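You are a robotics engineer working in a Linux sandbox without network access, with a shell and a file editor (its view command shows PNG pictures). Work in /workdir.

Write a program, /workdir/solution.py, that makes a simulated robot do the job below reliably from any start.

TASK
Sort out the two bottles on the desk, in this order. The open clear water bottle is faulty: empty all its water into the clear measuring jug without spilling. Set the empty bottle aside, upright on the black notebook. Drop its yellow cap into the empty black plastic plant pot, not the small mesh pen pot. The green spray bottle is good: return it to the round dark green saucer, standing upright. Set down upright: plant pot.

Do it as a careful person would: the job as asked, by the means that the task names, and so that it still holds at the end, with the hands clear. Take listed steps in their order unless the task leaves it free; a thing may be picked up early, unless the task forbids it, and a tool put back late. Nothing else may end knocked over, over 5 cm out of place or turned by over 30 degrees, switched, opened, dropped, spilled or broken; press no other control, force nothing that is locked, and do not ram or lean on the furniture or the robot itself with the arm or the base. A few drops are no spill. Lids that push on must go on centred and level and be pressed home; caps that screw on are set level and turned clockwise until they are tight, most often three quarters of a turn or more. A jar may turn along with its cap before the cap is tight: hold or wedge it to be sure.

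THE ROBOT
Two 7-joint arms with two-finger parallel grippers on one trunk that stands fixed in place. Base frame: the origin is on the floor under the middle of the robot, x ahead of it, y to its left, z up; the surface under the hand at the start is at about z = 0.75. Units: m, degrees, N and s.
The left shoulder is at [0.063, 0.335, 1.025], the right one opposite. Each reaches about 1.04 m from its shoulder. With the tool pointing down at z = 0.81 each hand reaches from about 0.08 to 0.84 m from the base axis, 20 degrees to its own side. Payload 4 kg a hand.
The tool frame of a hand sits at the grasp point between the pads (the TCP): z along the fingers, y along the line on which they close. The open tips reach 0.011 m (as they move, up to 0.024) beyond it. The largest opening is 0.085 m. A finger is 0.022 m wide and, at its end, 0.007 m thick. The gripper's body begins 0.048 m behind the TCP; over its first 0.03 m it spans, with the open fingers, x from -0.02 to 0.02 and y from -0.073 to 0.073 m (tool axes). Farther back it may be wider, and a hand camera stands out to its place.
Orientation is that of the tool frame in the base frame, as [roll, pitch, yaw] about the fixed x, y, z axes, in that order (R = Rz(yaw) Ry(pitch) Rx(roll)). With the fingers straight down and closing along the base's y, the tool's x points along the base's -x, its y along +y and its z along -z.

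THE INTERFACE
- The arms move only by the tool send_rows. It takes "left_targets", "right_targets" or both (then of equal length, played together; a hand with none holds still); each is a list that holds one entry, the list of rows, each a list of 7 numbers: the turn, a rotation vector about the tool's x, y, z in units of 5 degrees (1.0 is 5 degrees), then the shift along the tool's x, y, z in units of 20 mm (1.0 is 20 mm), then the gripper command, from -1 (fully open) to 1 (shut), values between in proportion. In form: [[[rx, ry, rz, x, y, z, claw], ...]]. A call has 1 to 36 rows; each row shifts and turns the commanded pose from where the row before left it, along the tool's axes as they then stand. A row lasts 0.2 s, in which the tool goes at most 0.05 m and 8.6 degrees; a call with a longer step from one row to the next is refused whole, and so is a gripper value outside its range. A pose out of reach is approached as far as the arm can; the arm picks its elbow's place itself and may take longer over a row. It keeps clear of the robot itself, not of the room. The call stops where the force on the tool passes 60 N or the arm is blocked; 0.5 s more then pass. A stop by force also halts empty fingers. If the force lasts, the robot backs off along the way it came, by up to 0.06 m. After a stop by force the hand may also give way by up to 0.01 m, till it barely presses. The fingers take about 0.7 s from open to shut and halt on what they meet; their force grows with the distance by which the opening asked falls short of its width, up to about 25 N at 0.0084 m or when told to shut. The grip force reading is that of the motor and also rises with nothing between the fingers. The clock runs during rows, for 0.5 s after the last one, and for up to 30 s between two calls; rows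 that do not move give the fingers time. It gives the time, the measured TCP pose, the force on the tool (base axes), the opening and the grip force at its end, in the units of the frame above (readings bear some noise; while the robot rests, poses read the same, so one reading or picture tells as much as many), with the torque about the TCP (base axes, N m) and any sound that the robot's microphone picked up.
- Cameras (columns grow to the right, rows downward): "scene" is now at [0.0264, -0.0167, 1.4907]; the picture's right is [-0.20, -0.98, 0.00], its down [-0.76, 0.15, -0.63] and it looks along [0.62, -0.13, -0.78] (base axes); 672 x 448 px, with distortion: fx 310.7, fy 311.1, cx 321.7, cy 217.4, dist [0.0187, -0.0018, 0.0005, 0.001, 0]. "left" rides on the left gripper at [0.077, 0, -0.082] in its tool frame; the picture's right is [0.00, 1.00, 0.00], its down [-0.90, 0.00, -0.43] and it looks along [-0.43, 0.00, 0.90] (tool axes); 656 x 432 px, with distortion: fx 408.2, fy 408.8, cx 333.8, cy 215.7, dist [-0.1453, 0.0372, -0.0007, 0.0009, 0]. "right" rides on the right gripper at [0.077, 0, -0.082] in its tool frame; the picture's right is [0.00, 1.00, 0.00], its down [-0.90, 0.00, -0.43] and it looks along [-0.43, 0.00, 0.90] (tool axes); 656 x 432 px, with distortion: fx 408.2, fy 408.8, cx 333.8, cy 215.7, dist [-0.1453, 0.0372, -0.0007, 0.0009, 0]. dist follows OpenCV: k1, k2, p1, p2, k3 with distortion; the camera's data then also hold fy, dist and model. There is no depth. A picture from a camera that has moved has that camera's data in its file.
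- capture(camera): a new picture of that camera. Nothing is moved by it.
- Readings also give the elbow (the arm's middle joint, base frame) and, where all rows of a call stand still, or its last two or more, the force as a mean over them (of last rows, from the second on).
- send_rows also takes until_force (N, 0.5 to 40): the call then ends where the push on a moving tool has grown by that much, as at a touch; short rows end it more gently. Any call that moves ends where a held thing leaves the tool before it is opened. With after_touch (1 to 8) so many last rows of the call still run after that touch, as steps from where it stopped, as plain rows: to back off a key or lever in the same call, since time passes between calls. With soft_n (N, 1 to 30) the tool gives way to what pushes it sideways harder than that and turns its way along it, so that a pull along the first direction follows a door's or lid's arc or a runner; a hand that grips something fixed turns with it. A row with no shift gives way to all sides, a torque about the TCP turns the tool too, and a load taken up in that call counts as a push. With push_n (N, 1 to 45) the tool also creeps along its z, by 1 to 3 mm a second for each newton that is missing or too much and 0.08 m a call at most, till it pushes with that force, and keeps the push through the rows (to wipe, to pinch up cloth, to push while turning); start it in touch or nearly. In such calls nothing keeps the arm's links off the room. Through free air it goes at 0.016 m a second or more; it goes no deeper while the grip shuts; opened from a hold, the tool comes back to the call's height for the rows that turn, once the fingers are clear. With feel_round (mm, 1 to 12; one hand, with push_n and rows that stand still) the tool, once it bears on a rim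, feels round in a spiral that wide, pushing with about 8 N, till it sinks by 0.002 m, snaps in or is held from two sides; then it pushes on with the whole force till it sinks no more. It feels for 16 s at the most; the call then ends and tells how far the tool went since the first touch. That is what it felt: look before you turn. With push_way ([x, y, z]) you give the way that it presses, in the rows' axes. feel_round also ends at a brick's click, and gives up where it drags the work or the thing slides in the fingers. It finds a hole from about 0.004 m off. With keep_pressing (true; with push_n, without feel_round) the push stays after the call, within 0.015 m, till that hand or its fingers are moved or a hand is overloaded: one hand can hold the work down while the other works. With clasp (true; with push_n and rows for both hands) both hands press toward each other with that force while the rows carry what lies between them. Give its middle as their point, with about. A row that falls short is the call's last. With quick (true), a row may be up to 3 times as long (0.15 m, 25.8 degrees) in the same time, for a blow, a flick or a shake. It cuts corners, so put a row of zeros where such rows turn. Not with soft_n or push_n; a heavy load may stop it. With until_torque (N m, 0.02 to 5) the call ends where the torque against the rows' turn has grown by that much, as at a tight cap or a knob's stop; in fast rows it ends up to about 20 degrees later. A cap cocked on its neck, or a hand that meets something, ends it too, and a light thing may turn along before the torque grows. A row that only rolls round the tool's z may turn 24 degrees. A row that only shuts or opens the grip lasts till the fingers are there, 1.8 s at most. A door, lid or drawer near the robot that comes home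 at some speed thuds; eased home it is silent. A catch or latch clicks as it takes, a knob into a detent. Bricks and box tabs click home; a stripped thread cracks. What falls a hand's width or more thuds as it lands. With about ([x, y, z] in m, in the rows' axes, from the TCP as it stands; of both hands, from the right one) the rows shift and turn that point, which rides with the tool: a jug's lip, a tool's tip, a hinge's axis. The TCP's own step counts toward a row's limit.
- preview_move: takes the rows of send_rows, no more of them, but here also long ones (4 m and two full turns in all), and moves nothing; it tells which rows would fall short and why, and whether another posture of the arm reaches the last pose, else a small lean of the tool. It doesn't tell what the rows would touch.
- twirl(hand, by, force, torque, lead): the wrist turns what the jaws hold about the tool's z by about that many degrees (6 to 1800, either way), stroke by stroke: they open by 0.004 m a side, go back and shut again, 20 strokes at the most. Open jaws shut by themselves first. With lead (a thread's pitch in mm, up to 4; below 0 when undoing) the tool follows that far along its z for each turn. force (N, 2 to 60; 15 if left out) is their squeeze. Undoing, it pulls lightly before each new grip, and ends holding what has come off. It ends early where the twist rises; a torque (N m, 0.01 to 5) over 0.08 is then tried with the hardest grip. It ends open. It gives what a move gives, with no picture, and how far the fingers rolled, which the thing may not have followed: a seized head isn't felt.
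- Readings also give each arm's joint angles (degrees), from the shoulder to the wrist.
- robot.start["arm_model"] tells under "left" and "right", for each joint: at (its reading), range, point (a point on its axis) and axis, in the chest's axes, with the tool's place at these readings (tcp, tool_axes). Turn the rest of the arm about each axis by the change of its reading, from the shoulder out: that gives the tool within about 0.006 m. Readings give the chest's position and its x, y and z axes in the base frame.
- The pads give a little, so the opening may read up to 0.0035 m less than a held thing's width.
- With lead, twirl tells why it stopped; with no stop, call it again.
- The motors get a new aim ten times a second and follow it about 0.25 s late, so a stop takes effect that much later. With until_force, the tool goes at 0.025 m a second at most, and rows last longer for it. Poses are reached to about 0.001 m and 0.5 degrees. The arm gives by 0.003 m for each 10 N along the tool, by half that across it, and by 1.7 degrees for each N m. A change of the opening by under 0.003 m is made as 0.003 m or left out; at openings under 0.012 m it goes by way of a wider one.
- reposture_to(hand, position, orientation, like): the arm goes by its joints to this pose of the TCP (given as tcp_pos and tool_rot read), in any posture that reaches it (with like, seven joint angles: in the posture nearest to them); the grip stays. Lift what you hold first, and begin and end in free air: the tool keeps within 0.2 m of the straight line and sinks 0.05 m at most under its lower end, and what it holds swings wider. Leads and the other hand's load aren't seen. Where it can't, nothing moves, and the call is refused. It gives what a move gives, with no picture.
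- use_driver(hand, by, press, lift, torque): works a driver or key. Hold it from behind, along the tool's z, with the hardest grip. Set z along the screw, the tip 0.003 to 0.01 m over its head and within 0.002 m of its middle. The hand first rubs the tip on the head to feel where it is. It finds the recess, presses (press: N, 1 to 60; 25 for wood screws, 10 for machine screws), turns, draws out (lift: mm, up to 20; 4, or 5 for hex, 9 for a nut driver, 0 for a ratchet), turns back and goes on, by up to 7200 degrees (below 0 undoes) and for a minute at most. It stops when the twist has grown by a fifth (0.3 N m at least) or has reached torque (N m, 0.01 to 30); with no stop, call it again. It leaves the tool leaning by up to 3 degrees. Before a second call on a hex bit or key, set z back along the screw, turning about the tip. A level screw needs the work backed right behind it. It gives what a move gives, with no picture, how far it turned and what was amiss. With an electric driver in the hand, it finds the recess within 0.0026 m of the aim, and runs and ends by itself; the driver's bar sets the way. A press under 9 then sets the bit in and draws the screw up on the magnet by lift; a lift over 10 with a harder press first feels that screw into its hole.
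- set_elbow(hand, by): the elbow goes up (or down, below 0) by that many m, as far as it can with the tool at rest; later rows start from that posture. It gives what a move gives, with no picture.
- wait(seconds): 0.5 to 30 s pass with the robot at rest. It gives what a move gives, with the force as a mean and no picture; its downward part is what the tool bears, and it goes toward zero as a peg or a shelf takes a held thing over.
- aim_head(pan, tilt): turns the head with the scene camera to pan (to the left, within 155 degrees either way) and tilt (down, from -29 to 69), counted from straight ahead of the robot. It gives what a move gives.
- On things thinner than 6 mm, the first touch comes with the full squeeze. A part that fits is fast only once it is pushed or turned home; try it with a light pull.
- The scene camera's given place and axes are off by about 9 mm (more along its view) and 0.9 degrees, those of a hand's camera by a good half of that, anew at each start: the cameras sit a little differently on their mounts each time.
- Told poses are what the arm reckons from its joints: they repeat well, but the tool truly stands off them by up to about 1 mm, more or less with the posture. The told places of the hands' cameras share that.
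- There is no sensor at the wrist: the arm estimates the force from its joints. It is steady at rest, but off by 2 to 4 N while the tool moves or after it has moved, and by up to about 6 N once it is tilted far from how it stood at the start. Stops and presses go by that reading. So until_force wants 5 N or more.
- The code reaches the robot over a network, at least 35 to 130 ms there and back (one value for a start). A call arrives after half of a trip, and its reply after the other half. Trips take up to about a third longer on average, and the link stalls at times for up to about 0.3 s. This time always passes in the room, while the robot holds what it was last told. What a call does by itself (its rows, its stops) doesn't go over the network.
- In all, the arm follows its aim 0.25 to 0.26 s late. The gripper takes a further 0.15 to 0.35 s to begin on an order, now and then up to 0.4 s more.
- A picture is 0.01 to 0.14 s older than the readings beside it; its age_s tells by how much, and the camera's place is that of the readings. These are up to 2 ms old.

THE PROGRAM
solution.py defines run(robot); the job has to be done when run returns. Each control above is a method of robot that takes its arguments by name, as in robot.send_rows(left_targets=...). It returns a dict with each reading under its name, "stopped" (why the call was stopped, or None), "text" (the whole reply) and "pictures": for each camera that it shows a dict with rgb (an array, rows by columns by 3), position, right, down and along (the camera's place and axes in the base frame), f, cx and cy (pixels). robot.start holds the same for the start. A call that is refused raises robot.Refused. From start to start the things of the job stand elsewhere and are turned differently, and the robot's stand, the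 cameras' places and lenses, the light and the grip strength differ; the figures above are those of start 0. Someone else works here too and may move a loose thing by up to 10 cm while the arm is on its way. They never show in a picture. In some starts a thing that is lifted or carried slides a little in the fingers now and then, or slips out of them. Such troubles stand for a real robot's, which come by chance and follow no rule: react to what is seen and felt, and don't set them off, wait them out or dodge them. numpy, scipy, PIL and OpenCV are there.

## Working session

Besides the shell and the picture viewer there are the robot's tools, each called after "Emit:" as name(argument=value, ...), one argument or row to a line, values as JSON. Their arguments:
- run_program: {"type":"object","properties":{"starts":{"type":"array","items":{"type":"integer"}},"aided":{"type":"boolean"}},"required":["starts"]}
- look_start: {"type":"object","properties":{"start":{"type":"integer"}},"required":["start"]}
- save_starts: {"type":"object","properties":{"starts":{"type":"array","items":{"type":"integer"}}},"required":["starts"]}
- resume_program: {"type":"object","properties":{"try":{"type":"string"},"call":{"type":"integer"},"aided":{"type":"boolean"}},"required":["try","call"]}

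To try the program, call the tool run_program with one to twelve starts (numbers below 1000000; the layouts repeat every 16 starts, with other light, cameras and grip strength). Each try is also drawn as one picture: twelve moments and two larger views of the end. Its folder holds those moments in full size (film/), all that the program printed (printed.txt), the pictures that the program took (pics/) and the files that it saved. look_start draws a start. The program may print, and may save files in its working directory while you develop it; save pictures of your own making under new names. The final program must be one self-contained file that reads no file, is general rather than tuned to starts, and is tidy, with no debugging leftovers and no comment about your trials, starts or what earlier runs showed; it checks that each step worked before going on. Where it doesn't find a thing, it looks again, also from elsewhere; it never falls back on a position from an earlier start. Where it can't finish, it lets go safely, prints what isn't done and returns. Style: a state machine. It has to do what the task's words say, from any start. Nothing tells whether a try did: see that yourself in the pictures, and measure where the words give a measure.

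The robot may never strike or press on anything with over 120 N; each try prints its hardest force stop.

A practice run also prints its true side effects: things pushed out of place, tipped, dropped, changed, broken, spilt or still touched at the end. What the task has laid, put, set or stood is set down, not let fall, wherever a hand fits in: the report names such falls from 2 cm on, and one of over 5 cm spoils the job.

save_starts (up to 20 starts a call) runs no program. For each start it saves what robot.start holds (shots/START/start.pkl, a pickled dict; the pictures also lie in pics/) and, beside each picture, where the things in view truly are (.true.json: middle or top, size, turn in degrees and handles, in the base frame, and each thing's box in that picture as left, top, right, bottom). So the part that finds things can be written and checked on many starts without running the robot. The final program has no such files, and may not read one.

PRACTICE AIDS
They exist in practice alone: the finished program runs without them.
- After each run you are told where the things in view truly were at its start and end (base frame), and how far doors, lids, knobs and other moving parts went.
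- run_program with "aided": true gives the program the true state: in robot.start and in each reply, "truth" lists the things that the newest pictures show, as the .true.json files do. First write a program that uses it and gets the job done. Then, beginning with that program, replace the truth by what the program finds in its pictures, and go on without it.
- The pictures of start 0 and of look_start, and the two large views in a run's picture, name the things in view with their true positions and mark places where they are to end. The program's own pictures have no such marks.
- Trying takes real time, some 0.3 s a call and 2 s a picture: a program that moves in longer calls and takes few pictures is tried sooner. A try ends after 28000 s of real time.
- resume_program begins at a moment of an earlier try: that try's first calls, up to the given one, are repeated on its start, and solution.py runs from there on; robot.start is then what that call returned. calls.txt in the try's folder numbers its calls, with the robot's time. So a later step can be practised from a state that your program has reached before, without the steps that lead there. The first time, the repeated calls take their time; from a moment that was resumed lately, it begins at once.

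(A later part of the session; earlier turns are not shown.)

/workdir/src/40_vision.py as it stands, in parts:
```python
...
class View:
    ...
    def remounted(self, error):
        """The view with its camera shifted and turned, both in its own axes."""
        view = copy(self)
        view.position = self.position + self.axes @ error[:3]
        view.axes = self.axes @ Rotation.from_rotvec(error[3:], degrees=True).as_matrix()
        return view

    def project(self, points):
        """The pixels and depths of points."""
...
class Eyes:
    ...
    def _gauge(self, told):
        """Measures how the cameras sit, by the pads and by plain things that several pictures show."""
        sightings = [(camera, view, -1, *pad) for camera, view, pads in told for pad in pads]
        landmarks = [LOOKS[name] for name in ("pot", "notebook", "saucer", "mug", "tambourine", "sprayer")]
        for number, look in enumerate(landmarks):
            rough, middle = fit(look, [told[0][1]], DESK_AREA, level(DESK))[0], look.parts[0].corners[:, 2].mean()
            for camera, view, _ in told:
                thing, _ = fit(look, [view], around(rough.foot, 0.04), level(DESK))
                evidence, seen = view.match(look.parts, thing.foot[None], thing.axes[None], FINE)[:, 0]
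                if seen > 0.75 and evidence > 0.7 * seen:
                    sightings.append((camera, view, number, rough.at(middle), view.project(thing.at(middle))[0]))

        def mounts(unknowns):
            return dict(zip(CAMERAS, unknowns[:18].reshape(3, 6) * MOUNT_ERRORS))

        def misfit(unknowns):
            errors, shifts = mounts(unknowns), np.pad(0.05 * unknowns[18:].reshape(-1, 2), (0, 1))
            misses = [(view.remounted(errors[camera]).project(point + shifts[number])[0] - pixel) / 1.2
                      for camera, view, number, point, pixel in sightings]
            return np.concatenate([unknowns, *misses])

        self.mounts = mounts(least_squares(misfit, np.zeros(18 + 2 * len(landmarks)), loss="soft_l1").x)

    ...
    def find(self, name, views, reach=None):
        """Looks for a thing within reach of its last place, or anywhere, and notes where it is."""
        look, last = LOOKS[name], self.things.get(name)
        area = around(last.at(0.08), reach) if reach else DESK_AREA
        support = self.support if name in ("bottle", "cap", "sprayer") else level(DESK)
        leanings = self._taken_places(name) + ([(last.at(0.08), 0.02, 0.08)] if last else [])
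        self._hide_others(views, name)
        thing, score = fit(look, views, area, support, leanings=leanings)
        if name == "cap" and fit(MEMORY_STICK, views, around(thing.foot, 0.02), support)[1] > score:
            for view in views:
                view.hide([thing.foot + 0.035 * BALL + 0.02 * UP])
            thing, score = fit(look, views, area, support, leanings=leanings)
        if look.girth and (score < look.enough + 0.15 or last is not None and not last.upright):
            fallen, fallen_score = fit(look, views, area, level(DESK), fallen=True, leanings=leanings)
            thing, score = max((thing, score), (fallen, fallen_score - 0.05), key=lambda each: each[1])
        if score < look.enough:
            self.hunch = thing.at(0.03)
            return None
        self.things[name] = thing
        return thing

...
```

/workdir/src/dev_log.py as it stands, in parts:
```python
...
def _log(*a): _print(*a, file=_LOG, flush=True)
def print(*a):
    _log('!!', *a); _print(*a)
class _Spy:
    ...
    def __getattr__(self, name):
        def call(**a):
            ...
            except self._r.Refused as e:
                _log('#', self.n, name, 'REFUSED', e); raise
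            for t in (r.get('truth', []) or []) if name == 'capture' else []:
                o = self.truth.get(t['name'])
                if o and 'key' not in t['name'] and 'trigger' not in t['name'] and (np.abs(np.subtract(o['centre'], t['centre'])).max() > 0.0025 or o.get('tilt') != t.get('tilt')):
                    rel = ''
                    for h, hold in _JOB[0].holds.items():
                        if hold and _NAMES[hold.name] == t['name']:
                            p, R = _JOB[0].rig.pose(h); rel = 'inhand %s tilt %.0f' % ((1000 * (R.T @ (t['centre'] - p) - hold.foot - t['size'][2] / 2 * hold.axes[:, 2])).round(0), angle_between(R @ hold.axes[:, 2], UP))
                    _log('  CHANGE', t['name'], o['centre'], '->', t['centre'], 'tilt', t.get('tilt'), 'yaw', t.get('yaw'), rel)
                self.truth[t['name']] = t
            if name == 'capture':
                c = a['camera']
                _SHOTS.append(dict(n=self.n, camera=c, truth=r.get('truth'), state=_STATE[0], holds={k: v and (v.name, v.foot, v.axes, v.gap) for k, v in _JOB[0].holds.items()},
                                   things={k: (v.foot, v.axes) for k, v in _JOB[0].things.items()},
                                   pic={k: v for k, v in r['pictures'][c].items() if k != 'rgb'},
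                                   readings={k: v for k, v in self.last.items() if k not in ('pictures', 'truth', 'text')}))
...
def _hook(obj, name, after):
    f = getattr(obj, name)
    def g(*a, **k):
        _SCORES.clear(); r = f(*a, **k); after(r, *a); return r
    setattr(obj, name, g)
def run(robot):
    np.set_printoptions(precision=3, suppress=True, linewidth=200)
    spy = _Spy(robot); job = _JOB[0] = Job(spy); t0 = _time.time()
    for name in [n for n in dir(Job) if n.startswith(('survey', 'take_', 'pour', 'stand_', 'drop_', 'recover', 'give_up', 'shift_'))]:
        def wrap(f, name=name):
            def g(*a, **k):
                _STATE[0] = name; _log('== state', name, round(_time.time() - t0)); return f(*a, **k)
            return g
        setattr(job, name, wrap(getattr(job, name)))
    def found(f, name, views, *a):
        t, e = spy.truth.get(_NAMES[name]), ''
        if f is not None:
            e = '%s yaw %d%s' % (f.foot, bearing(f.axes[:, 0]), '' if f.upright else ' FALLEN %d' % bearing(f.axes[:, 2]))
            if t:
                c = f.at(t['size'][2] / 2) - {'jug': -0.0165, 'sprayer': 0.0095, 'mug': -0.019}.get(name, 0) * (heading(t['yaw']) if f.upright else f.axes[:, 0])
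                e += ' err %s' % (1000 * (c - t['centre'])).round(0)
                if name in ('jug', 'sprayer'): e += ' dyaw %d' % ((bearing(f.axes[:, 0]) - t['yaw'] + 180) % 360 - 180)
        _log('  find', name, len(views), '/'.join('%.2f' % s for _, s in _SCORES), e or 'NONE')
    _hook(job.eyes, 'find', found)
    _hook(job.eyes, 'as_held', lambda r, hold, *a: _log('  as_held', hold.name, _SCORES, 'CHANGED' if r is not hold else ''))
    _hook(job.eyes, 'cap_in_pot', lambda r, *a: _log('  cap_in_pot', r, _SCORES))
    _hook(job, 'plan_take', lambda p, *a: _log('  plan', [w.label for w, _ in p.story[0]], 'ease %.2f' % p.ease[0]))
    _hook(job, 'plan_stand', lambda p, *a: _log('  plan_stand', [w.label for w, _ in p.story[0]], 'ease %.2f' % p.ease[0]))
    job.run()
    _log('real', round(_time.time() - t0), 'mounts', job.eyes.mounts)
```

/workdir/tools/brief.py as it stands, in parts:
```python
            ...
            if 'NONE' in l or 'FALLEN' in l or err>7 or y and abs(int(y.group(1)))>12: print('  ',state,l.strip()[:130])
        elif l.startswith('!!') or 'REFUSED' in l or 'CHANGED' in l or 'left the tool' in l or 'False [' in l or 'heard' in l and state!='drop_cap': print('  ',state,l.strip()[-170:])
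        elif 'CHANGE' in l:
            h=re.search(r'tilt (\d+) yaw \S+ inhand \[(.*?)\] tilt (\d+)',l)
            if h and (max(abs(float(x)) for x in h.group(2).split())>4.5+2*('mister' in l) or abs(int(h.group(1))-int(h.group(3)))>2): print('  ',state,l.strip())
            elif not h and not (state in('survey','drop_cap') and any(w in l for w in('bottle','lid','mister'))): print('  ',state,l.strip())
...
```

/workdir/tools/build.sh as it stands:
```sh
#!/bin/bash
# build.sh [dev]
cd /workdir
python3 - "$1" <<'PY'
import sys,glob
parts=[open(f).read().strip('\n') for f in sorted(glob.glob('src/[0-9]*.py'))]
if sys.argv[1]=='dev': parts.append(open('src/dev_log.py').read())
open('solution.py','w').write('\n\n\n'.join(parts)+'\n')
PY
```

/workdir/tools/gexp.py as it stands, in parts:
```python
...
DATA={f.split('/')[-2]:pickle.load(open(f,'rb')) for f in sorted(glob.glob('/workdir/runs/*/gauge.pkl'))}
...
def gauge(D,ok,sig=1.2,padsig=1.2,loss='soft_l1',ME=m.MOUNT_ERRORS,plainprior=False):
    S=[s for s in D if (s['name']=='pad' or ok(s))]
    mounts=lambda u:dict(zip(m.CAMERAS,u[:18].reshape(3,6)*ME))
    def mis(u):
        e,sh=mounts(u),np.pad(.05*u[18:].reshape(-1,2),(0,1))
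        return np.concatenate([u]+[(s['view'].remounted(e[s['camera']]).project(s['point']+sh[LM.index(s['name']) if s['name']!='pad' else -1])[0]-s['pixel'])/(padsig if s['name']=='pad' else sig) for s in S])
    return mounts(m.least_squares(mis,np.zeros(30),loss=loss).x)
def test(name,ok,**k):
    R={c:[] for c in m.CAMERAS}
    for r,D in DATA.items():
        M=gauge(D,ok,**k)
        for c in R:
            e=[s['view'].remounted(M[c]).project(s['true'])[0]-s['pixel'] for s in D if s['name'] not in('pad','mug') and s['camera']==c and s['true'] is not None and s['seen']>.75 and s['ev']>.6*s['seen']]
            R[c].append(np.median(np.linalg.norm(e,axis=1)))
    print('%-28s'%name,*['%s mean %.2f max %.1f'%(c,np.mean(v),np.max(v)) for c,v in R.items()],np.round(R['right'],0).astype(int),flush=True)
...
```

```bash
cd /workdir && cat > /tmp/t4.py <<'EOF'
import sys; sys.path.insert(0,'tools')
from gexp import *
ok=lambda s:s['k']<3 and s['seen']>.7 and s['ev']>.58*s['seen']
test('base',ok)
test('pad3',ok,padsig=3)
test('pad6',ok,padsig=6)
test('sig.7',ok,sig=.7)
test('sig.7 pad3',ok,sig=.7,padsig=3)
test('rot.6',ok,ME=np.array([[0.007] * 3 + [0.7] * 3, [0.004] * 3 + [0.6] * 3, [0.004] * 3 + [0.6] * 3]))
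test('linear',ok,loss='linear')
# bias of each landmark after an all-view gauge, in mm across the line of sight
B={}
for r,D in DATA.items():
    M=gauge(D,lambda s:s['seen']>.75 and s['ev']>.6*s['seen'])
    for s in D:
        if s['name']!='pad' and s['true'] is not None and s['seen']>.75 and s['ev']>.6*s['seen']:
            v=s['view'].remounted(M[s['camera']]); px,d=v.project(s['true']); B.setdefault((s['camera'],s['name']),[]).append(s['pixel']-px)
for k,v in sorted(B.items()): print(k,len(v),np.median(v,axis=0).round(1),np.std(v,axis=0).round(1))
EOF
python3 /tmp/t4.py
```

```text
base                         scene mean 0.96 max 1.6 left mean 1.95 max 3.7 right mean 2.32 max 4.0 [2 4 1 2 2 2 3 3 1 2 3 1 1 2 4 3 3]
pad3                         scene mean 0.95 max 1.5 left mean 1.95 max 3.8 right mean 2.37 max 4.0 [3 4 1 2 2 2 3 3 1 2 3 1 2 2 4 3 3]
pad6                         scene mean 0.94 max 1.4 left mean 1.94 max 4.0 right mean 2.38 max 4.1 [3 4 1 2 2 2 3 3 1 2 3 1 2 2 4 3 3]
sig.7                        scene mean 0.95 max 1.5 left mean 1.94 max 3.8 right mean 2.37 max 4.2 [3 4 1 2 2 2 3 3 2 2 3 1 2 2 4 2 3]
sig.7 pad3                   scene mean 0.95 max 1.5 left mean 1.93 max 4.0 right mean 2.44 max 4.1 [3 4 2 2 2 2 3 3 2 2 3 1 2 2 4 2 3]
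rot.6                        scene mean 0.96 max 1.5 left mean 1.94 max 3.7 right mean 2.33 max 4.0 [2 4 1 2 2 2 3 3 2 2 3 1 1 2 4 2 3]
linear                       scene mean 0.97 max 1.5 left mean 1.99 max 3.8 right mean 2.36 max 4.2 [2 4 1 2 2 2 3 3 1 2 3 1 2 2 4 3 3]
('left', 'mug') 35 [ 0.2 -0.3] [0.8 1.4]
('left', 'notebook') 46 [-0.5  0.5] [1.6 1.7]
('left', 'pot') 49 [-0.   0.3] [2.5 1.5]
('left', 'saucer') 43 [-0.5  1.9] [1.7 1.4]
('left', 'sprayer') 5 [2.5 1.8] [0.8 1. ]
('left', 'tambourine') 16 [3.3 1.1] [1.9 1.1]
('right', 'mug') 27 [-0.1 -0.1] [1.4 1.8]
('right', 'notebook') 63 [ 0.3 -0.5] [1.6 1.7]
('right', 'pot') 46 [ 0.1 -0.1] [1.1 1.4]
('right', 'saucer') 19 [ 0.7 -1. ] [2.4 2.1]
('right', 'sprayer') 20 [-0.8  1. ] [1.4 2.4]
('right', 'tambourine') 6 [-2.9 -0.5] [3.2 2.7]
('scene', 'mug') 31 [ 0.1 -0.3] [0.3 0.3]
('scene', 'notebook') 28 [ 0.1 -0.2] [0.7 0.4]
('scene', 'pot') 34 [-0.1  0.1] [0.9 0.7]
('scene', 'saucer') 34 [-1.   0.8] [0.7 0.5]
('scene', 'sprayer') 22 [-0.7 -0.3] [0.7 0.4]
('scene', 'tambourine') 16 [0.2 0.9] [0.4 0.4]
```

```bash
cd /workdir && sed -i 's/if seen > 0.75 and evidence > 0.7 \* seen:/if seen > 0.7 and evidence > 0.58 * seen:/; s/(last.at(0.08), 0.02, 0.08)/(last.at(0.08), 0.02, 0.12)/' src/40_vision.py && python3 - <<'EOF'
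s=open('/workdir/src/dev_log.py').read()
s=s.replace("rel = 'inhand %s tilt %.0f' % ((1000 * (R.T @ (t['centre'] - p) - hold.foot - t['size'][2] / 2 * hold.axes[:, 2]))","rel = 'inhand %s tilt %.0f' % ((1000 * (R.T @ (t['centre'] - p) - hold.foot - t['size'][2] / 2 * hold.axes[:, 2] + 0.0095 * (hold.name == 'sprayer') * hold.axes[:, 0]))")
s=s.replace("    _hook(job.eyes, 'cap_in_pot'","    _hook(job.eyes, 'water_came', lambda r, *a: _log('  water_came', r))\n    _hook(job.eyes, 'cap_in_pot'")
open('/workdir/src/dev_log.py','w').write(s)
s=open('/workdir/tools/brief.py').read()
s=s.replace("or 'False [' in l","or 'False' in l and 'plan' not in l or 'leant' in l or 'touched' in l").replace(">4.5+2*('mister' in l)",">6+3*('mister' in l)").replace("err>7","err>9")
open('/workdir/tools/brief.py','w').write(s)
EOF
tools/build.sh dev
```

```text
(no output)
```

Emit:
run_program(
  starts=[41,42,43,44,45,46,47,48,49,50,51,54],
  aided=true,
)

```text
start 41: the program ran to its end; ended at 238 s after 96 calls; force stops 0; side effects: none; picture: runs/010_start41/film.png
truly, at the start (base frame, m): water bottle middle [0.525, -0.321, 0.856], turned 135.0 degrees; water jug middle [0.579, 0.047, 0.822], turned 38.0 degrees; song notebook middle [0.86, 0.23, 0.756], turned -10.0 degrees; lid middle [0.67, 0.42, 0.756], turned -90.0 degrees; plastic plant pot middle [0.598, 0.239, 0.81], turned -104.0 degrees; plant mister middle [0.858, -0.328, 0.862], turned -173.0 degrees; plant saucer middle [0.591, -0.53, 0.76], turned -15.0 degrees
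truly, at the end (base frame, m): water bottle middle [0.864, 0.234, 0.869], turned 166.0 degrees; water jug middle [0.579, 0.047, 0.822], turned 38.0 degrees; song notebook middle [0.86, 0.23, 0.756], turned -10.0 degrees; plastic plant pot middle [0.598, 0.239, 0.81], turned -104.0 degrees; plant mister middle [0.596, -0.532, 0.867], turned 121.0 degrees; plant saucer middle [0.591, -0.53, 0.76], turned -15.0 degrees
truly, parts that move: plant mister trigger turns from 0 (shut) to 20 (open) degrees: -0 at the start, -0 to -0 on the way, -0 at the end; g three piano key turns from 0 (shut) to 2 (open) degrees: -0 at the start, -0 to -0 on the way, -0 at the end; a three piano key turns from 0 (shut) to 2 (open) degrees: -0 at the start, -0 to -0 on the way, -0 at the end; f three piano key turns from 0 (shut) to 2 (open) degrees: -0 at the start, -0 to -0 on the way, -0 at the end; b three piano key turns from 0 (shut) to 2 (open) degrees: -0 at the start, -0 to -0 on the way, -0 at the end; e three piano key turns from 0 (shut) to 2 (open) degrees: -0 at the start, -0 to -0 on the way, -0 at the end; c four piano key turns from 0 (shut) to 2 (open) degrees: -0 at the start, -0 to -0 on the way, -0 at the end; d three piano key turns from 0 (shut) to 2 (open) degrees: -0 at the start, -0 to -0 on the way, -0 at the end

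start 42: the program ran to its end; ended at 248 s after 101 calls; force stops 0; side effects: none; picture: runs/010_start42/film.png
truly, at the start (base frame, m): water bottle middle [0.468, -0.079, 0.856], turned -139.0 degrees; water jug middle [0.517, 0.173, 0.822], turned 23.0 degrees; song notebook middle [0.76, 0.23, 0.756], turned -10.0 degrees; lid middle [0.57, 0.42, 0.756], turned -90.0 degrees; plastic plant pot middle [0.457, 0.4, 0.81], turned -78.0 degrees; plant mister middle [0.764, -0.423, 0.862], turned 84.0 degrees; plant saucer middle [0.478, -0.378, 0.76], turned -104.0 degrees
truly, at the end (base frame, m): water bottle middle [0.762, 0.231, 0.869], turned -63.0 degrees; water jug middle [0.517, 0.173, 0.822], turned 23.0 degrees; song notebook middle [0.76, 0.23, 0.756], turned -10.0 degrees; lid middle [0.471, 0.401, 0.76], turned -157.0 degrees; plastic plant pot middle [0.457, 0.4, 0.81], turned -78.0 degrees; plant mister middle [0.477, -0.386, 0.867], turned 105.0 degrees; plant saucer middle [0.478, -0.378, 0.76], turned -104.0 degrees; plant mister trigger middle [0.485, -0.416, 0.935], turned to -0.0 degrees (shut 0.0, open 20.0); tambourine middle [0.755, -0.591, 0.774], turned -90.0 degrees; computer mouse middle [0.75, 0.45, 0.769], turned -82.0 degrees
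truly, parts that move: plant mister trigger turns from 0 (shut) to 20 (open) degrees: -0 at the start, -0 to -0 on the way, -0 at the end; a three piano key turns from 0 (shut) to 2 (open) degrees: -0 at the start, -0 to -0 on the way, -0 at the end; g three piano key turns from 0 (shut) to 2 (open) degrees: -0 at the start, -0 to -0 on the way, -0 at the end; b three piano key turns from 0 (shut) to 2 (open) degrees: -0 at the start, -0 to -0 on the way, -0 at the end; f three piano key turns from 0 (shut) to 2 (open) degrees: -0 at the start, -0 to -0 on the way, -0 at the end; c four piano key turns from 0 (shut) to 2 (open) degrees: -0 at the start, -0 to -0 on the way, -0 at the end; e three piano key turns from 0 (shut) to 2 (open) degrees: -0 at the start, -0 to -0 on the way, -0 at the end; d four piano key turns from 0 (shut) to 2 (open) degrees: -0 at the start, -0 to -0 on the way, -0 at the end

start 43: the program ran to its end; ended at 234 s after 96 calls; force stops 0; side effects: none; picture: runs/010_start43/film.png
truly, at the start (base frame, m): water bottle middle [0.703, -0.205, 0.856], turned 168.0 degrees; water jug middle [0.591, 0.076, 0.822], turned -150.0 degrees; song notebook middle [0.839, 0.303, 0.756], turned 96.0 degrees; lid middle [0.67, 0.47, 0.756], turned -90.0 degrees; plastic plant pot middle [0.568, 0.328, 0.81], turned 28.0 degrees; plant mister middle [0.884, -0.345, 0.862], turned 134.0 degrees; plant saucer middle [0.57, -0.394, 0.76], turned 74.0 degrees
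truly, at the end (base frame, m): water bottle middle [0.839, 0.305, 0.869], turned 154.0 degrees; water jug middle [0.591, 0.076, 0.822], turned -150.0 degrees; song notebook middle [0.839, 0.303, 0.756], turned 96.0 degrees; lid middle [0.569, 0.326, 0.76], turned -67.0 degrees; plastic plant pot middle [0.568, 0.328, 0.81], turned 28.0 degrees; plant mister middle [0.563, -0.401, 0.867], turned 76.0 degrees; plant saucer middle [0.57, -0.394, 0.76], turned 74.0 degrees; plant mister trigger middle [0.556, -0.431, 0.935], turned to -0.0 degrees (shut 0.0, open 20.0)
truly, parts that move: plant mister trigger turns from 0 (shut) to 20 (open) degrees: -0 at the start, -0 to -0 on the way, -0 at the end; f six piano key turns from 0 (shut) to 2 (open) degrees: -0 at the start, -0 to -0 on the way, -0 at the end; g six piano key turns from 0 (shut) to 2 (open) degrees: -0 at the start, -0 to -0 on the way, -0 at the end; a six piano key turns from 0 (shut) to 2 (open) degrees: -0 at the start, -0 to -0 on the way, -0 at the end; e six piano key turns from 0 (shut) to 2 (open) degrees: -0 at the start, -0 to -0 on the way, -0 at the end; b six piano key turns from 0 (shut) to 2 (open) degrees: -0 at the start, -0 to -0 on the way, -0 at the end; f three piano key turns from 0 (shut) to 2 (open) degrees: -0 at the start, -0 to -0 on the way, -0 at the end; g three piano key turns from 0 (shut) to 2 (open) degrees: -0 at the start, -0 to -0 on the way, -0 at the end

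start 44: the program ran to its end; ended at 239 s after 97 calls; force stops 0; side effects: none; picture: runs/010_start44/film.png
truly, at the start (base frame, m): water bottle middle [0.658, -0.256, 0.856], turned -135.0 degrees; water jug middle [0.603, 0.044, 0.822], turned -121.0 degrees; song notebook middle [0.823, 0.196, 0.756], turned 7.0 degrees; lid middle [0.62, 0.37, 0.756], turned -90.0 degrees; plastic plant pot middle [0.503, 0.273, 0.81], turned -6.0 degrees; plant mister middle [0.862, -0.476, 0.862], turned -157.0 degrees; plant saucer middle [0.538, -0.564, 0.76], turned 168.0 degrees
truly, at the end (base frame, m): water bottle middle [0.824, 0.203, 0.869], turned -84.0 degrees; water jug middle [0.603, 0.044, 0.822], turned -121.0 degrees; song notebook middle [0.823, 0.196, 0.756], turned 7.0 degrees; lid middle [0.502, 0.274, 0.76], turned -129.0 degrees; plastic plant pot middle [0.503, 0.273, 0.81], turned -6.0 degrees; plant mister middle [0.543, -0.554, 0.867], turned -134.0 degrees; plant saucer middle [0.538, -0.564, 0.76], turned 168.0 degrees; plant mister trigger middle [0.565, -0.532, 0.935], turned to -0.0 degrees (shut 0.0, open 20.0)
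truly, parts that move: plant mister trigger turns from 0 (shut) to 20 (open) degrees: -0 at the start, -0 to -0 on the way, -0 at the end; d six piano key turns from 0 (shut) to 2 (open) degrees: -0 at the start, -0 to -0 on the way, -0 at the end; b five piano key turns from 0 (shut) to 2 (open) degrees: -0 at the start, -0 to -0 on the way, -0 at the end; c six piano key turns from 0 (shut) to 2 (open) degrees: -0 at the start, -0 to -0 on the way, -0 at the end; e six piano key turns from 0 (shut) to 2 (open) degrees: -0 at the start, -0 to -0 on the way, -0 at the end; f six piano key turns from 0 (shut) to 2 (open) degrees: -0 at the start, -0 to -0 on the way, -0 at the end; g six piano key turns from 0 (shut) to 2 (open) degrees: -0 at the start, -0 to -0 on the way, -0 at the end; g three piano key turns from 0 (shut) to 2 (open) degrees: -0 at the start, -0 to -0 on the way, -0 at the end

start 45: the program ran to its end; ended at 241 s after 101 calls; force stops 0; side effects: none; picture: runs/010_start45/film.png
truly, at the start (base frame, m): water bottle middle [0.426, -0.038, 0.856], turned -119.0 degrees; water jug middle [0.536, 0.122, 0.822], turned -62.0 degrees; song notebook middle [0.734, 0.329, 0.756], turned -5.0 degrees; lid middle [0.57, 0.47, 0.756], turned -90.0 degrees; plastic plant pot middle [0.442, 0.421, 0.81], turned 171.0 degrees; plant mister middle [0.724, -0.336, 0.862], turned -22.0 degrees; plant saucer middle [0.525, -0.237, 0.76], turned -110.0 degrees
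truly, at the end (base frame, m): water bottle middle [0.737, 0.328, 0.869], turned 28.0 degrees; water jug middle [0.536, 0.122, 0.822], turned -62.0 degrees; song notebook middle [0.734, 0.329, 0.756], turned -5.0 degrees; lid middle [0.442, 0.42, 0.76], turned -111.0 degrees; plastic plant pot middle [0.442, 0.421, 0.81], turned 171.0 degrees; plant mister middle [0.513, -0.229, 0.867], turned -30.0 degrees; plant saucer middle [0.525, -0.237, 0.76], turned -110.0 degrees; plant mister trigger middle [0.487, -0.214, 0.935], turned to -0.0 degrees (shut 0.0, open 20.0); tambourine middle [0.755, -0.54, 0.774], turned -90.0 degrees
truly, parts that move: plant mister trigger turns from 0 (shut) to 20 (open) degrees: -0 at the start, -0 to -0 on the way, -0 at the end; function key slides from 0 (shut) to 2 (open) mm: -0 at the start, -0 to -0 on the way, -0 at the end; alt key slides from 0 (shut) to 2 (open) mm: -0 at the start, -0 to -0 on the way, -0 at the end; control key slides from 0 (shut) to 2 (open) mm: -0 at the start, -0 to -0 on the way, -0 at the end; space key slides from 0 (shut) to 2 (open) mm: -0 at the start, -0 to -0 on the way, -0 at the end; letter z key slides from 0 (shut) to 2 (open) mm: -0 at the start, -0 to -0 on the way, -0 at the end; left shift key slides from 0 (shut) to 2 (open) mm: -0 at the start, -0 to -0 on the way, -0 at the end; letter x key slides from 0 (shut) to 2 (open) mm: -0 at the start, -0 to -0 on the way, -0 at the end

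start 46: the program ran to its end; ended at 225 s after 93 calls; force stops 0; side effects: none; picture: runs/010_start46/film.png
truly, at the start (base frame, m): water bottle middle [0.471, -0.332, 0.856], turned 76.0 degrees; water jug middle [0.507, -0.019, 0.822], turned 146.0 degrees; song notebook middle [0.74, 0.205, 0.756], turned 10.0 degrees; lid middle [0.57, 0.37, 0.756], turned -90.0 degrees; plastic plant pot middle [0.444, 0.309, 0.81], turned -93.0 degrees; plant mister middle [0.814, -0.325, 0.862], turned 135.0 degrees; plant saucer middle [0.482, -0.568, 0.76], turned -12.0 degrees
truly, at the end (base frame, m): water bottle middle [0.741, 0.212, 0.869], turned 60.0 degrees; water jug middle [0.507, -0.019, 0.822], turned 146.0 degrees; song notebook middle [0.74, 0.205, 0.756], turned 10.0 degrees; lid middle [0.444, 0.308, 0.76], turned -123.0 degrees; plastic plant pot middle [0.444, 0.309, 0.81], turned -93.0 degrees; plant mister middle [0.477, -0.572, 0.867], turned 60.0 degrees; plant saucer middle [0.482, -0.568, 0.76], turned -12.0 degrees; plant mister trigger middle [0.462, -0.598, 0.935], turned to -0.0 degrees (shut 0.0, open 20.0)
truly, parts that move: plant mister trigger turns from 0 (shut) to 20 (open) degrees: -0 at the start, -0 to -0 on the way, -0 at the end; f three piano key turns from 0 (shut) to 2 (open) degrees: -0 at the start, -0 to -0 on the way, -0 at the end; g three piano key turns from 0 (shut) to 2 (open) degrees: -0 at the start, -0 to -0 on the way, -0 at the end; e three piano key turns from 0 (shut) to 2 (open) degrees: -0 at the start, -0 to -0 on the way, -0 at the end; a three piano key turns from 0 (shut) to 2 (open) degrees: -0 at the start, -0 to -0 on the way, -0 at the end; d three piano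 key turns from 0 (shut) to 2 (open) degrees: -0 at the start, -0 to -0 on the way, -0 at the end; b three piano key turns from 0 (shut) to 2 (open) degrees: -0 at the start, -0 to -0 on the way, -0 at the end; c three piano key turns from 0 (shut) to 2 (open) degrees: -0 at the start, -0 to -0 on the way, -0 at the end

start 47: the program ran to its end; ended at 230 s after 98 calls; force stops 0; side effects: none; picture: runs/010_start47/film.png
truly, at the start (base frame, m): water bottle middle [0.607, -0.075, 0.856], turned -146.0 degrees; water jug middle [0.611, 0.093, 0.822], turned 104.0 degrees; song notebook middle [0.81, 0.23, 0.756], turned -10.0 degrees; lid middle [0.62, 0.42, 0.756], turned -90.0 degrees; plastic plant pot middle [0.517, 0.279, 0.81], turned -172.0 degrees; plant mister middle [0.823, -0.38, 0.862], turned -165.0 degrees; plant saucer middle [0.572, -0.298, 0.76], turned 88.0 degrees
truly, at the end (base frame, m): water bottle middle [0.814, 0.24, 0.869], turned 172.0 degrees; water jug middle [0.611, 0.093, 0.822], turned 104.0 degrees; song notebook middle [0.81, 0.23, 0.756], turned -10.0 degrees; lid middle [0.517, 0.278, 0.76], turned -126.0 degrees; plastic plant pot middle [0.517, 0.279, 0.81], turned -172.0 degrees; plant mister middle [0.577, -0.287, 0.867], turned -135.0 degrees; plant saucer middle [0.572, -0.298, 0.76], turned 88.0 degrees; plant mister trigger middle [0.599, -0.266, 0.935], turned to -0.0 degrees (shut 0.0, open 20.0)
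truly, parts that move: f four piano key turns from 0 (shut) to 2 (open) degrees: -0 at the start, -0 to -0 on the way, -0 at the end; e four piano key turns from 0 (shut) to 2 (open) degrees: -0 at the start, -0 to -0 on the way, -0 at the end; d four piano key turns from 0 (shut) to 2 (open) degrees: -0 at the start, -0 to -0 on the way, -0 at the end; g four piano key turns from 0 (shut) to 2 (open) degrees: -0 at the start, -0 to -0 on the way, -0 at the end; c four piano key turns from 0 (shut) to 2 (open) degrees: -0 at the start, -0 to -0 on the way, -0 at the end; b three piano key turns from 0 (shut) to 2 (open) degrees: -0 at the start, -0 to -0 on the way, -0 at the end; a four piano key turns from 0 (shut) to 2 (open) degrees: -0 at the start, -0 to -0 on the way, -0 at the end; a three piano key turns from 0 (shut) to 2 (open) degrees: -0 at the start, -0 to -0 on the way, -0 at the end

start 48: the program ran to its end; ended at 308 s after 135 calls; force stops 0; side effects: none; picture: runs/010_start48/film.png
truly, at the start (base frame, m): water bottle middle [0.576, -0.103, 0.856], turned 54.0 degrees; water jug middle [0.526, 0.12, 0.822], turned -134.0 degrees; song notebook middle [0.76, 0.28, 0.756], turned -10.0 degrees; lid middle [0.57, 0.47, 0.756], turned -90.0 degrees; plastic plant pot middle [0.554, 0.331, 0.81], turned 122.0 degrees; plant mister middle [0.643, -0.216, 0.862], turned 16.0 degrees; plant saucer middle [0.48, -0.55, 0.76], turned -94.0 degrees; plant mister trigger middle [0.613, -0.225, 0.93], turned to -0.0 degrees (shut 0.0, open 20.0)
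truly, at the end (base frame, m): water bottle middle [0.764, 0.282, 0.869], turned 106.0 degrees; water jug middle [0.526, 0.12, 0.822], turned -134.0 degrees; song notebook middle [0.76, 0.28, 0.756], turned -10.0 degrees; plastic plant pot middle [0.554, 0.331, 0.81], turned 122.0 degrees; plant mister middle [0.468, -0.543, 0.867], turned -16.0 degrees; plant saucer middle [0.48, -0.55, 0.76], turned -94.0 degrees; plant mister trigger middle [0.438, -0.535, 0.935], turned to -0.0 degrees (shut 0.0, open 20.0); tambourine middle [0.755, -0.541, 0.774], turned -90.0 degrees; computer mouse middle [0.75, 0.5, 0.769], turned -82.0 degrees
truly, parts that move: plant mister trigger turns from 0 (shut) to 20 (open) degrees: -0 at the start, -0 to -0 on the way, -0 at the end; f five piano key turns from 0 (shut) to 2 (open) degrees: -0 at the start, -0 to -0 on the way, -0 at the end; e five piano key turns from 0 (shut) to 2 (open) degrees: -0 at the start, -0 to -0 on the way, -0 at the end; d five piano key turns from 0 (shut) to 2 (open) degrees: -0 at the start, -0 to -0 on the way, -0 at the end; g five piano key turns from 0 (shut) to 2 (open) degrees: -0 at the start, -0 to -0 on the way, -0 at the end; a five piano key turns from 0 (shut) to 2 (open) degrees: -0 at the start, -0 to -0 on the way, -0 at the end; b five piano key turns from 0 (shut) to 2 (open) degrees: -0 at the start, -0 to -0 on the way, -0 at the end; c six piano key turns from 0 (shut) to 2 (open) degrees: -0 at the start, -0 to -0 on the way, -0 at the end
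drop_cap: the left hand was stopped: stopped in row 4 (left hand): the held thing left the tool; the commanded pose is now the measured one
stand_sprayer: the right hand was stopped: stopped in row 13 (right hand): the held thing left the tool; the commanded pose is now the measured one

start 49: the program ran to its end; ended at 235 s after 97 calls; force stops 0; side effects: none; picture: runs/010_start49/film.png
truly, at the start (base frame, m): water bottle middle [0.554, -0.264, 0.856], turned -17.0 degrees; water jug middle [0.5, 0.084, 0.822], turned 83.0 degrees; song notebook middle [0.777, 0.307, 0.756], turned 26.0 degrees; lid middle [0.62, 0.47, 0.756], turned -90.0 degrees; plastic plant pot middle [0.553, 0.314, 0.81], turned -148.0 degrees; plant mister middle [0.808, -0.217, 0.862], turned -157.0 degrees; plant saucer middle [0.522, -0.545, 0.76], turned -101.0 degrees
truly, at the end (base frame, m): water bottle middle [0.779, 0.315, 0.869], turned 9.0 degrees; water jug middle [0.5, 0.084, 0.822], turned 83.0 degrees; song notebook middle [0.777, 0.307, 0.756], turned 26.0 degrees; lid middle [0.553, 0.311, 0.76], turned -107.0 degrees; plastic plant pot middle [0.553, 0.314, 0.81], turned -148.0 degrees; plant mister middle [0.527, -0.546, 0.867], turned 120.0 degrees; plant saucer middle [0.522, -0.545, 0.76], turned -101.0 degrees
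truly, parts that move: plant mister trigger turns from 0 (shut) to 20 (open) degrees: -0 at the start, -0 to -0 on the way, -0 at the end; g four piano key turns from 0 (shut) to 2 (open) degrees: -0 at the start, -0 to -0 on the way, -0 at the end; f four piano key turns from 0 (shut) to 2 (open) degrees: -0 at the start, -0 to -0 on the way, -0 at the end; a four piano key turns from 0 (shut) to 2 (open) degrees: -0 at the start, -0 to -0 on the way, -0 at the end; f three piano key turns from 0 (shut) to 2 (open) degrees: -0 at the start, -0 to -0 on the way, -0 at the end; g three piano key turns from 0 (shut) to 2 (open) degrees: -0 at the start, -0 to -0 on the way, -0 at the end; e three piano key turns from 0 (shut) to 2 (open) degrees: -0 at the start, -0 to -0 on the way, -0 at the end; a three piano key turns from 0 (shut) to 2 (open) degrees: -0 at the start, -0 to -0 on the way, -0 at the end

start 50: the program ran to its end; ended at 231 s after 96 calls; force stops 0; side effects: none; picture: runs/010_start50/film.png
truly, at the start (base frame, m): water bottle middle [0.532, -0.213, 0.856], turned -56.0 degrees; water jug middle [0.512, 0.091, 0.822], turned -119.0 degrees; song notebook middle [0.758, 0.217, 0.756], turned -103.0 degrees; plastic plant pot middle [0.496, 0.329, 0.81], turned -128.0 degrees; plant mister middle [0.727, -0.414, 0.862], turned -141.0 degrees; plant saucer middle [0.522, -0.594, 0.76], turned -111.0 degrees; plant mister trigger middle [0.75, -0.394, 0.93], turned to -0.0 degrees (shut 0.0, open 20.0)
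truly, at the end (base frame, m): water bottle middle [0.757, 0.215, 0.869], turned -25.0 degrees; water jug middle [0.512, 0.091, 0.822], turned -119.0 degrees; song notebook middle [0.758, 0.217, 0.756], turned -103.0 degrees; lid middle [0.497, 0.328, 0.76], turned -70.0 degrees; plastic plant pot middle [0.496, 0.329, 0.81], turned -128.0 degrees; plant mister middle [0.531, -0.584, 0.867], turned -150.0 degrees; plant saucer middle [0.522, -0.594, 0.76], turned -111.0 degrees; plant mister trigger middle [0.557, -0.569, 0.935], turned to -0.0 degrees (shut 0.0, open 20.0)
truly, parts that move: plant mister trigger turns from 0 (shut) to 20 (open) degrees: -0 at the start, -0 to -0 on the way, -0 at the end; a three piano key turns from 0 (shut) to 2 (open) degrees: -0 at the start, -0 to -0 on the way, -0 at the end; b three piano key turns from 0 (shut) to 2 (open) degrees: -0 at the start, -0 to -0 on the way, -0 at the end; g three piano key turns from 0 (shut) to 2 (open) degrees: -0 at the start, -0 to -0 on the way, -0 at the end; c four piano key turns from 0 (shut) to 2 (open) degrees: -0 at the start, -0 to -0 on the way, -0 at the end; f three piano key turns from 0 (shut) to 2 (open) degrees: -0 at the start, -0 to -0 on the way, -0 at the end; d four piano key turns from 0 (shut) to 2 (open) degrees: -0 at the start, -0 to -0 on the way, -0 at the end; e three piano key turns from 0 (shut) to 2 (open) degrees: -0 at the start, -0 to -0 on the way, -0 at the end

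start 51: the program ran to its end; ended at 650 s after 286 calls; force stops 0; side effects: saucer tipped; saucer was pushed out of place; picture: runs/010_start51/film.png
truly, at the start (base frame, m): water bottle middle [0.659, -0.204, 0.856], turned -64.0 degrees; water jug middle [0.595, -0.038, 0.822], turned -5.0 degrees; song notebook middle [0.824, 0.277, 0.756], turned 68.0 degrees; lid middle [0.67, 0.42, 0.756], turned -90.0 degrees; plastic plant pot middle [0.544, 0.293, 0.81], turned 16.0 degrees; plant mister middle [0.764, -0.29, 0.862], turned 57.0 degrees; plant saucer middle [0.562, -0.444, 0.76], turned -179.0 degrees
truly, at the end (base frame, m): water bottle middle [0.827, 0.29, 0.869], turned -40.0 degrees; water jug middle [0.595, -0.038, 0.822], turned -5.0 degrees; song notebook middle [0.824, 0.277, 0.756], turned 68.0 degrees; plastic plant pot middle [0.544, 0.293, 0.81], turned 16.0 degrees; plant mister middle [0.745, -0.305, 0.862], turned 50.0 degrees; plant saucer middle [0.432, -0.518, 0.01], turned -1.0 degrees; plant mister trigger middle [0.725, -0.328, 0.93], turned to -0.0 degrees (shut 0.0, open 20.0)
truly, parts that move: plant mister trigger turns from 0 (shut) to 20 (open) degrees: -0 at the start, -0 to -0 on the way, -0 at the end; b three piano key turns from 0 (shut) to 2 (open) degrees: -0 at the start, -0 to -0 on the way, -0 at the end; c four piano key turns from 0 (shut) to 2 (open) degrees: -0 at the start, -0 to -0 on the way, -0 at the end; a three piano key turns from 0 (shut) to 2 (open) degrees: -0 at the start, -0 to -0 on the way, -0 at the end; d four piano key turns from 0 (shut) to 2 (open) degrees: -0 at the start, -0 to -0 on the way, -0 at the end; g three piano key turns from 0 (shut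) to 2 (open) degrees: -0 at the start, -0 to -0 on the way, -0 at the end; e four piano key turns from 0 (shut) to 2 (open) degrees: -0 at the start, -0 to -0 on the way, -0 at the end; f four piano key turns from 0 (shut) to 2 (open) degrees: -0 at the start, -0 to -0 on the way, -0 at the end
stand_sprayer: the saucer is no longer seen
survey: the saucer is not to be found
recover: the sprayer is not held properly
survey: the saucer is not to be found
survey: the saucer is not to be found
survey: the saucer is not to be found
survey: the saucer is not to be found
survey: the saucer is not to be found
Not done: stand the spray bottle on the saucer.

start 54: the program ran to its end; ended at 242 s after 98 calls; force stops 0; side effects: none; picture: runs/010_start54/film.png
truly, at the start (base frame, m): water bottle middle [0.598, -0.265, 0.856], turned 83.0 degrees; water jug middle [0.555, 0.136, 0.822], turned 109.0 degrees; song notebook middle [0.86, 0.28, 0.756], turned -10.0 degrees; plastic plant pot middle [0.54, 0.393, 0.81], turned -111.0 degrees; plant mister middle [0.752, -0.295, 0.862], turned 0.0 degrees; plant saucer middle [0.622, -0.476, 0.76], turned 106.0 degrees
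truly, at the end (base frame, m): water bottle middle [0.861, 0.288, 0.869], turned 143.0 degrees; water jug middle [0.555, 0.136, 0.822], turned 109.0 degrees; song notebook middle [0.86, 0.28, 0.756], turned -10.0 degrees; lid middle [0.538, 0.392, 0.76], turned -131.0 degrees; plastic plant pot middle [0.54, 0.393, 0.81], turned -111.0 degrees; plant mister middle [0.61, -0.468, 0.867], turned -30.0 degrees; plant saucer middle [0.622, -0.476, 0.76], turned 106.0 degrees; plant mister trigger middle [0.584, -0.452, 0.935], turned to -0.0 degrees (shut 0.0, open 20.0)
truly, parts that move: plant mister trigger turns from 0 (shut) to 20 (open) degrees: -0 at the start, -0 to -0 on the way, -0 at the end; g three piano key turns from 0 (shut) to 2 (open) degrees: -0 at the start, -0 to -0 on the way, -0 at the end; a three piano key turns from 0 (shut) to 2 (open) degrees: -0 at the start, -0 to -0 on the way, -0 at the end; f three piano key turns from 0 (shut) to 2 (open) degrees: -0 at the start, -0 to -0 on the way, -0 at the end; b three piano key turns from 0 (shut) to 2 (open) degrees: -0 at the start, -0 to -0 on the way, -0 at the end; e three piano key turns from 0 (shut) to 2 (open) degrees: -0 at the start, -0 to -0 on the way, -0 at the end; c four piano key turns from 0 (shut) to 2 (open) degrees: -0 at the start, -0 to -0 on the way, -0 at the end; d three piano key turns from 0 (shut) to 2 (open) degrees: -0 at the start, -0 to -0 on the way, -0 at the end
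```

```bash
cd /workdir; python3 tools/brief.py 010 | grep -v "^   low" | cut -c1-200 | awk '/start51/{c=0;f=1} /start54/{f=0} {if(!f||c++<14)print}'; grep -n -A32 "state take_sprayer" runs/010_start51/log.txt | cut -c1-220 | head -40
```

```text
===== 010_start41 real 674 
===== 010_start42 real 684 
===== 010_start43 real 625 
   pour as_held bottle [(array([ 0.002, -0.001,  0.26 ]), 0.4213394463896991), (array([-0.001, -0.005, -1.2  ]), 0.5867328728663453)] CHANGED
===== 010_start44 real 683 
===== 010_start45 real 672 
   pour find jug 2 0.56 [0.521 0.135 0.75 ] yaw 2 err [-7. -1.  1.] dyaw 64
===== 010_start46 real 684 
   pour CHANGE water bottle [0.42, 0.036, 1.038] -> [0.419, 0.039, 1.037] tilt 3 yaw 15.0 inhand [-7. -0. -4.] tilt 0
   stand_bottle CHANGE water bottle [0.419, 0.039, 1.037] -> [0.741, 0.213, 0.9] tilt 3 yaw 60.0 inhand [-7.  0. -4.] tilt 0
   stand_bottle as_held bottle [(array([-0.007, -0.003,  0.505]), 0.3497847118837416), (array([-0.009, -0.002,  3.899]), 0.5602009227936576)] CHANGED
===== 010_start47 real 656 
===== 010_start48 real 794 
   pour CHANGE water bottle [0.619, 0.218, 1.039] -> [0.618, 0.218, 1.034] tilt 3 yaw 120.0 inhand [-8. -1. -1.] tilt 0
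   stand_bottle CHANGE water bottle [0.618, 0.218, 1.034] -> [0.756, 0.285, 0.897] tilt 3 yaw 106.0 inhand [-9. -1. -1.] tilt 0
   drop_cap 6  80  -8  71 -16] gap 0.0 27.5 F [0.9, 0.7, 1.4] stopped in row 4 (left hand): the held thing left the tool; the commanded pose is now the measured one {'heard': 'thud'}
   drop_cap !! drop_cap: the left hand was stopped: stopped in row 4 (left hand): the held thing left the tool; the commanded pose is now the measured one
   stand_sprayer 986] [ 35  21  59 103 -28  48  24] gap 0.0 21.2 F [0.2, 2.3, 2.2] stopped in row 13 (right hand): the held thing left the tool; the commanded pose is now the measured one
   stand_sprayer !! stand_sprayer: the right hand was stopped: stopped in row 13 (right hand): the held thing left the tool; the commanded pose is now the measured one
===== 010_start49 real 651 
   survey find tambourine 3 1.02 [ 0.794 -0.537  0.75 ] yaw -19 err [-11.   4.   0.]
===== 010_start50 real 674 
===== 010_start51 real 1219
   plan [(-5, 25), (-5, 25), ((-5, 25), 0), (-60, 0), (-60, 0), -45, -45] ease 0.50
   stand_bottle find notebook 2 0.80 [0.829 0.289 0.75 ] yaw 68 err [ 5. 12.  0.]
   stand_sprayer # 82 send_rows right 16 t 210.4 [0.5616, -0.4428, 0.998] [111 -71  82  78  38  83  62] gap 0.024 20.4 F [-1.5, 1.6, -3.8]  {'heard': 'thud'}
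   stand_sprayer CHANGE plant mister [0.764, -0.29, 0.862] -> [0.563, -0.442, 0.864] tilt 5 yaw 75.0 inhand [-16.   1.  36.] tilt 0
   stand_sprayer CHANGE plant saucer [0.562, -0.444, 0.76] -> [0.432, -0.518, 0.01] tilt 180 yaw -1.0
   stand_sprayer as_held sprayer [(array([-0.004, -0.   ,  1.571]), 0.1861822747222803), (array([-0.026,  0.03 ,  6.144]), 0.5886506272250396)] CHANGED
   stand_sprayer find saucer 2 0.21 NONE
   stand_sprayer !! stand_sprayer: the saucer is no longer seen
   survey find saucer 3 0.19 NONE
   survey find saucer 3 0.19 NONE
   survey find saucer 4 0.18 NONE
   survey find saucer 4 0.18 NONE
   survey find saucer 5 0.19 NONE
===== 010_start54 real 672 
131:== state take_sprayer 569
132-  plan_stand [(0, 0, 50, True), (0, 0, 50, True), ((0, 0, 50, True), 0), -15, -15] ease 1.00
133-  plan [(0, 0, 50, True), (0, 0, 50, True), ((0, 0, 50, True), 0), -15, -15] ease 1.00
134-# 74 reposture_to right  t 195.4 [0.6028, -0.4695, 1.1] [107 -66  81  70  26  77  54] gap 0.0852 0.1 F [-1.9, 1.6, 2.4]  
135-# 75 reposture_to right  t 197.7 [0.7303, -0.3474, 1.0892] [136 -63  89  51  39  80  46] gap 0.0852 0.1 F [-2.6, 1.0, 1.5]  
136-# 76 capture right shot 22
137-  find sprayer 1 0.72 [ 0.77  -0.282  0.75 ] yaw 58 err [1. 1. 1.] dyaw 1
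138-# 77 send_rows right 5 t 199.8 [0.7501, -0.3139, 1.0037] [138 -68  92  60  43  69  43] gap 0.0852 0.2 F [-0.8, 0.6, 2.4]  
139-# 78 capture right shot 23
140-  find sprayer 1 0.82 [ 0.769 -0.283  0.75 ] yaw 57 err [ 0. -1.  1.] dyaw 0
141-# 79 send_rows right 13 t 203.4 [0.77, -0.2832, 0.9585] [140 -71  96  63  46  61  40] gap 0.0852 0.0 F [-0.8, 0.9, 1.4]  
142-# 80 send_rows right 1 t 205.2 [0.7698, -0.2834, 0.9589] [140 -71  96  63  46  61  40] gap 0.024 20.7 F [-1.4, 1.1, 1.5]  
143-# 81 send_rows right 3 t 206.3 [0.7698, -0.2828, 0.9957] [142 -68  94  58  45  66  40] gap 0.024 21.0 F [-1.2, 0.0, -4.1]  
144-== state stand_sprayer 599
145-  plan_stand [-15, -15] ease 1.00
146-# 82 send_rows right 16 t 210.4 [0.5616, -0.4428, 0.998] [111 -71  82  78  38  83  62] gap 0.024 20.4 F [-1.5, 1.6, -3.8]  {'heard': 'thud'}
147-# 83 reposture_to left  t 213.8 [0.4095, 0.1129, 1.517] [ 74 -25  36  76 -14  52  60] gap 0.0852 0.0 F [0.2, 0.4, 1.8]  
148-# 84 reposture_to left  t 216.9 [0.4504, -0.2493, 1.1253] [ 48  21  -8  96 -45   4  49] gap 0.0852 0.1 F [-0.4, -0.5, 1.4]  
149-  CHANGE plant mister [0.764, -0.29, 0.862] -> [0.563, -0.442, 0.864] tilt 5 yaw 75.0 inhand [-16.   1.  36.] tilt 0
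150-  CHANGE plant saucer [0.562, -0.444, 0.76] -> [0.432, -0.518, 0.01] tilt 180 yaw -1.0 
151-# 85 capture left shot 24
152-# 86 reposture_to left  t 220.2 [0.4069, 0.1112, 1.5185] [ 74 -25  36  76 -15  52  61] gap 0.0852 0.0 F [-0.6, -1.2, 0.5]  
153-# 87 reposture_to left  t 223.3 [0.5114, 0.5588, 1.1309] [100 -72  80  57  15  98  73] gap 0.0852 0.1 F [-1.1, 0.0, 0.9]  
154-# 88 capture right shot 25
155-# 89 capture scene shot 26
156-  as_held sprayer [(array([-0.004, -0.   ,  1.571]), 0.1861822747222803), (array([-0.026,  0.03 ,  6.144]), 0.5886506272250396)] CHANGED
157-  find saucer 2 0.21 NONE
158-!! stand_sprayer: the saucer is no longer seen
159-== state recover 635
160-# 90 send_rows left 1 t 226.0 [0.5111, 0.5587, 1.1315] [100 -72  79  57  15  98  73] gap 0.0852 0.1 F [-1.0, -0.1, 0.8]  
161-== state survey 638
162-# 91 aim_head right  t 227.1 [0.5617, -0.443, 0.9977] [111 -72  82  78  38  83  62] gap 0.024 20.3 F [-2.6, 1.5, -4.5]  
163-# 92 capture scene shot 27
```

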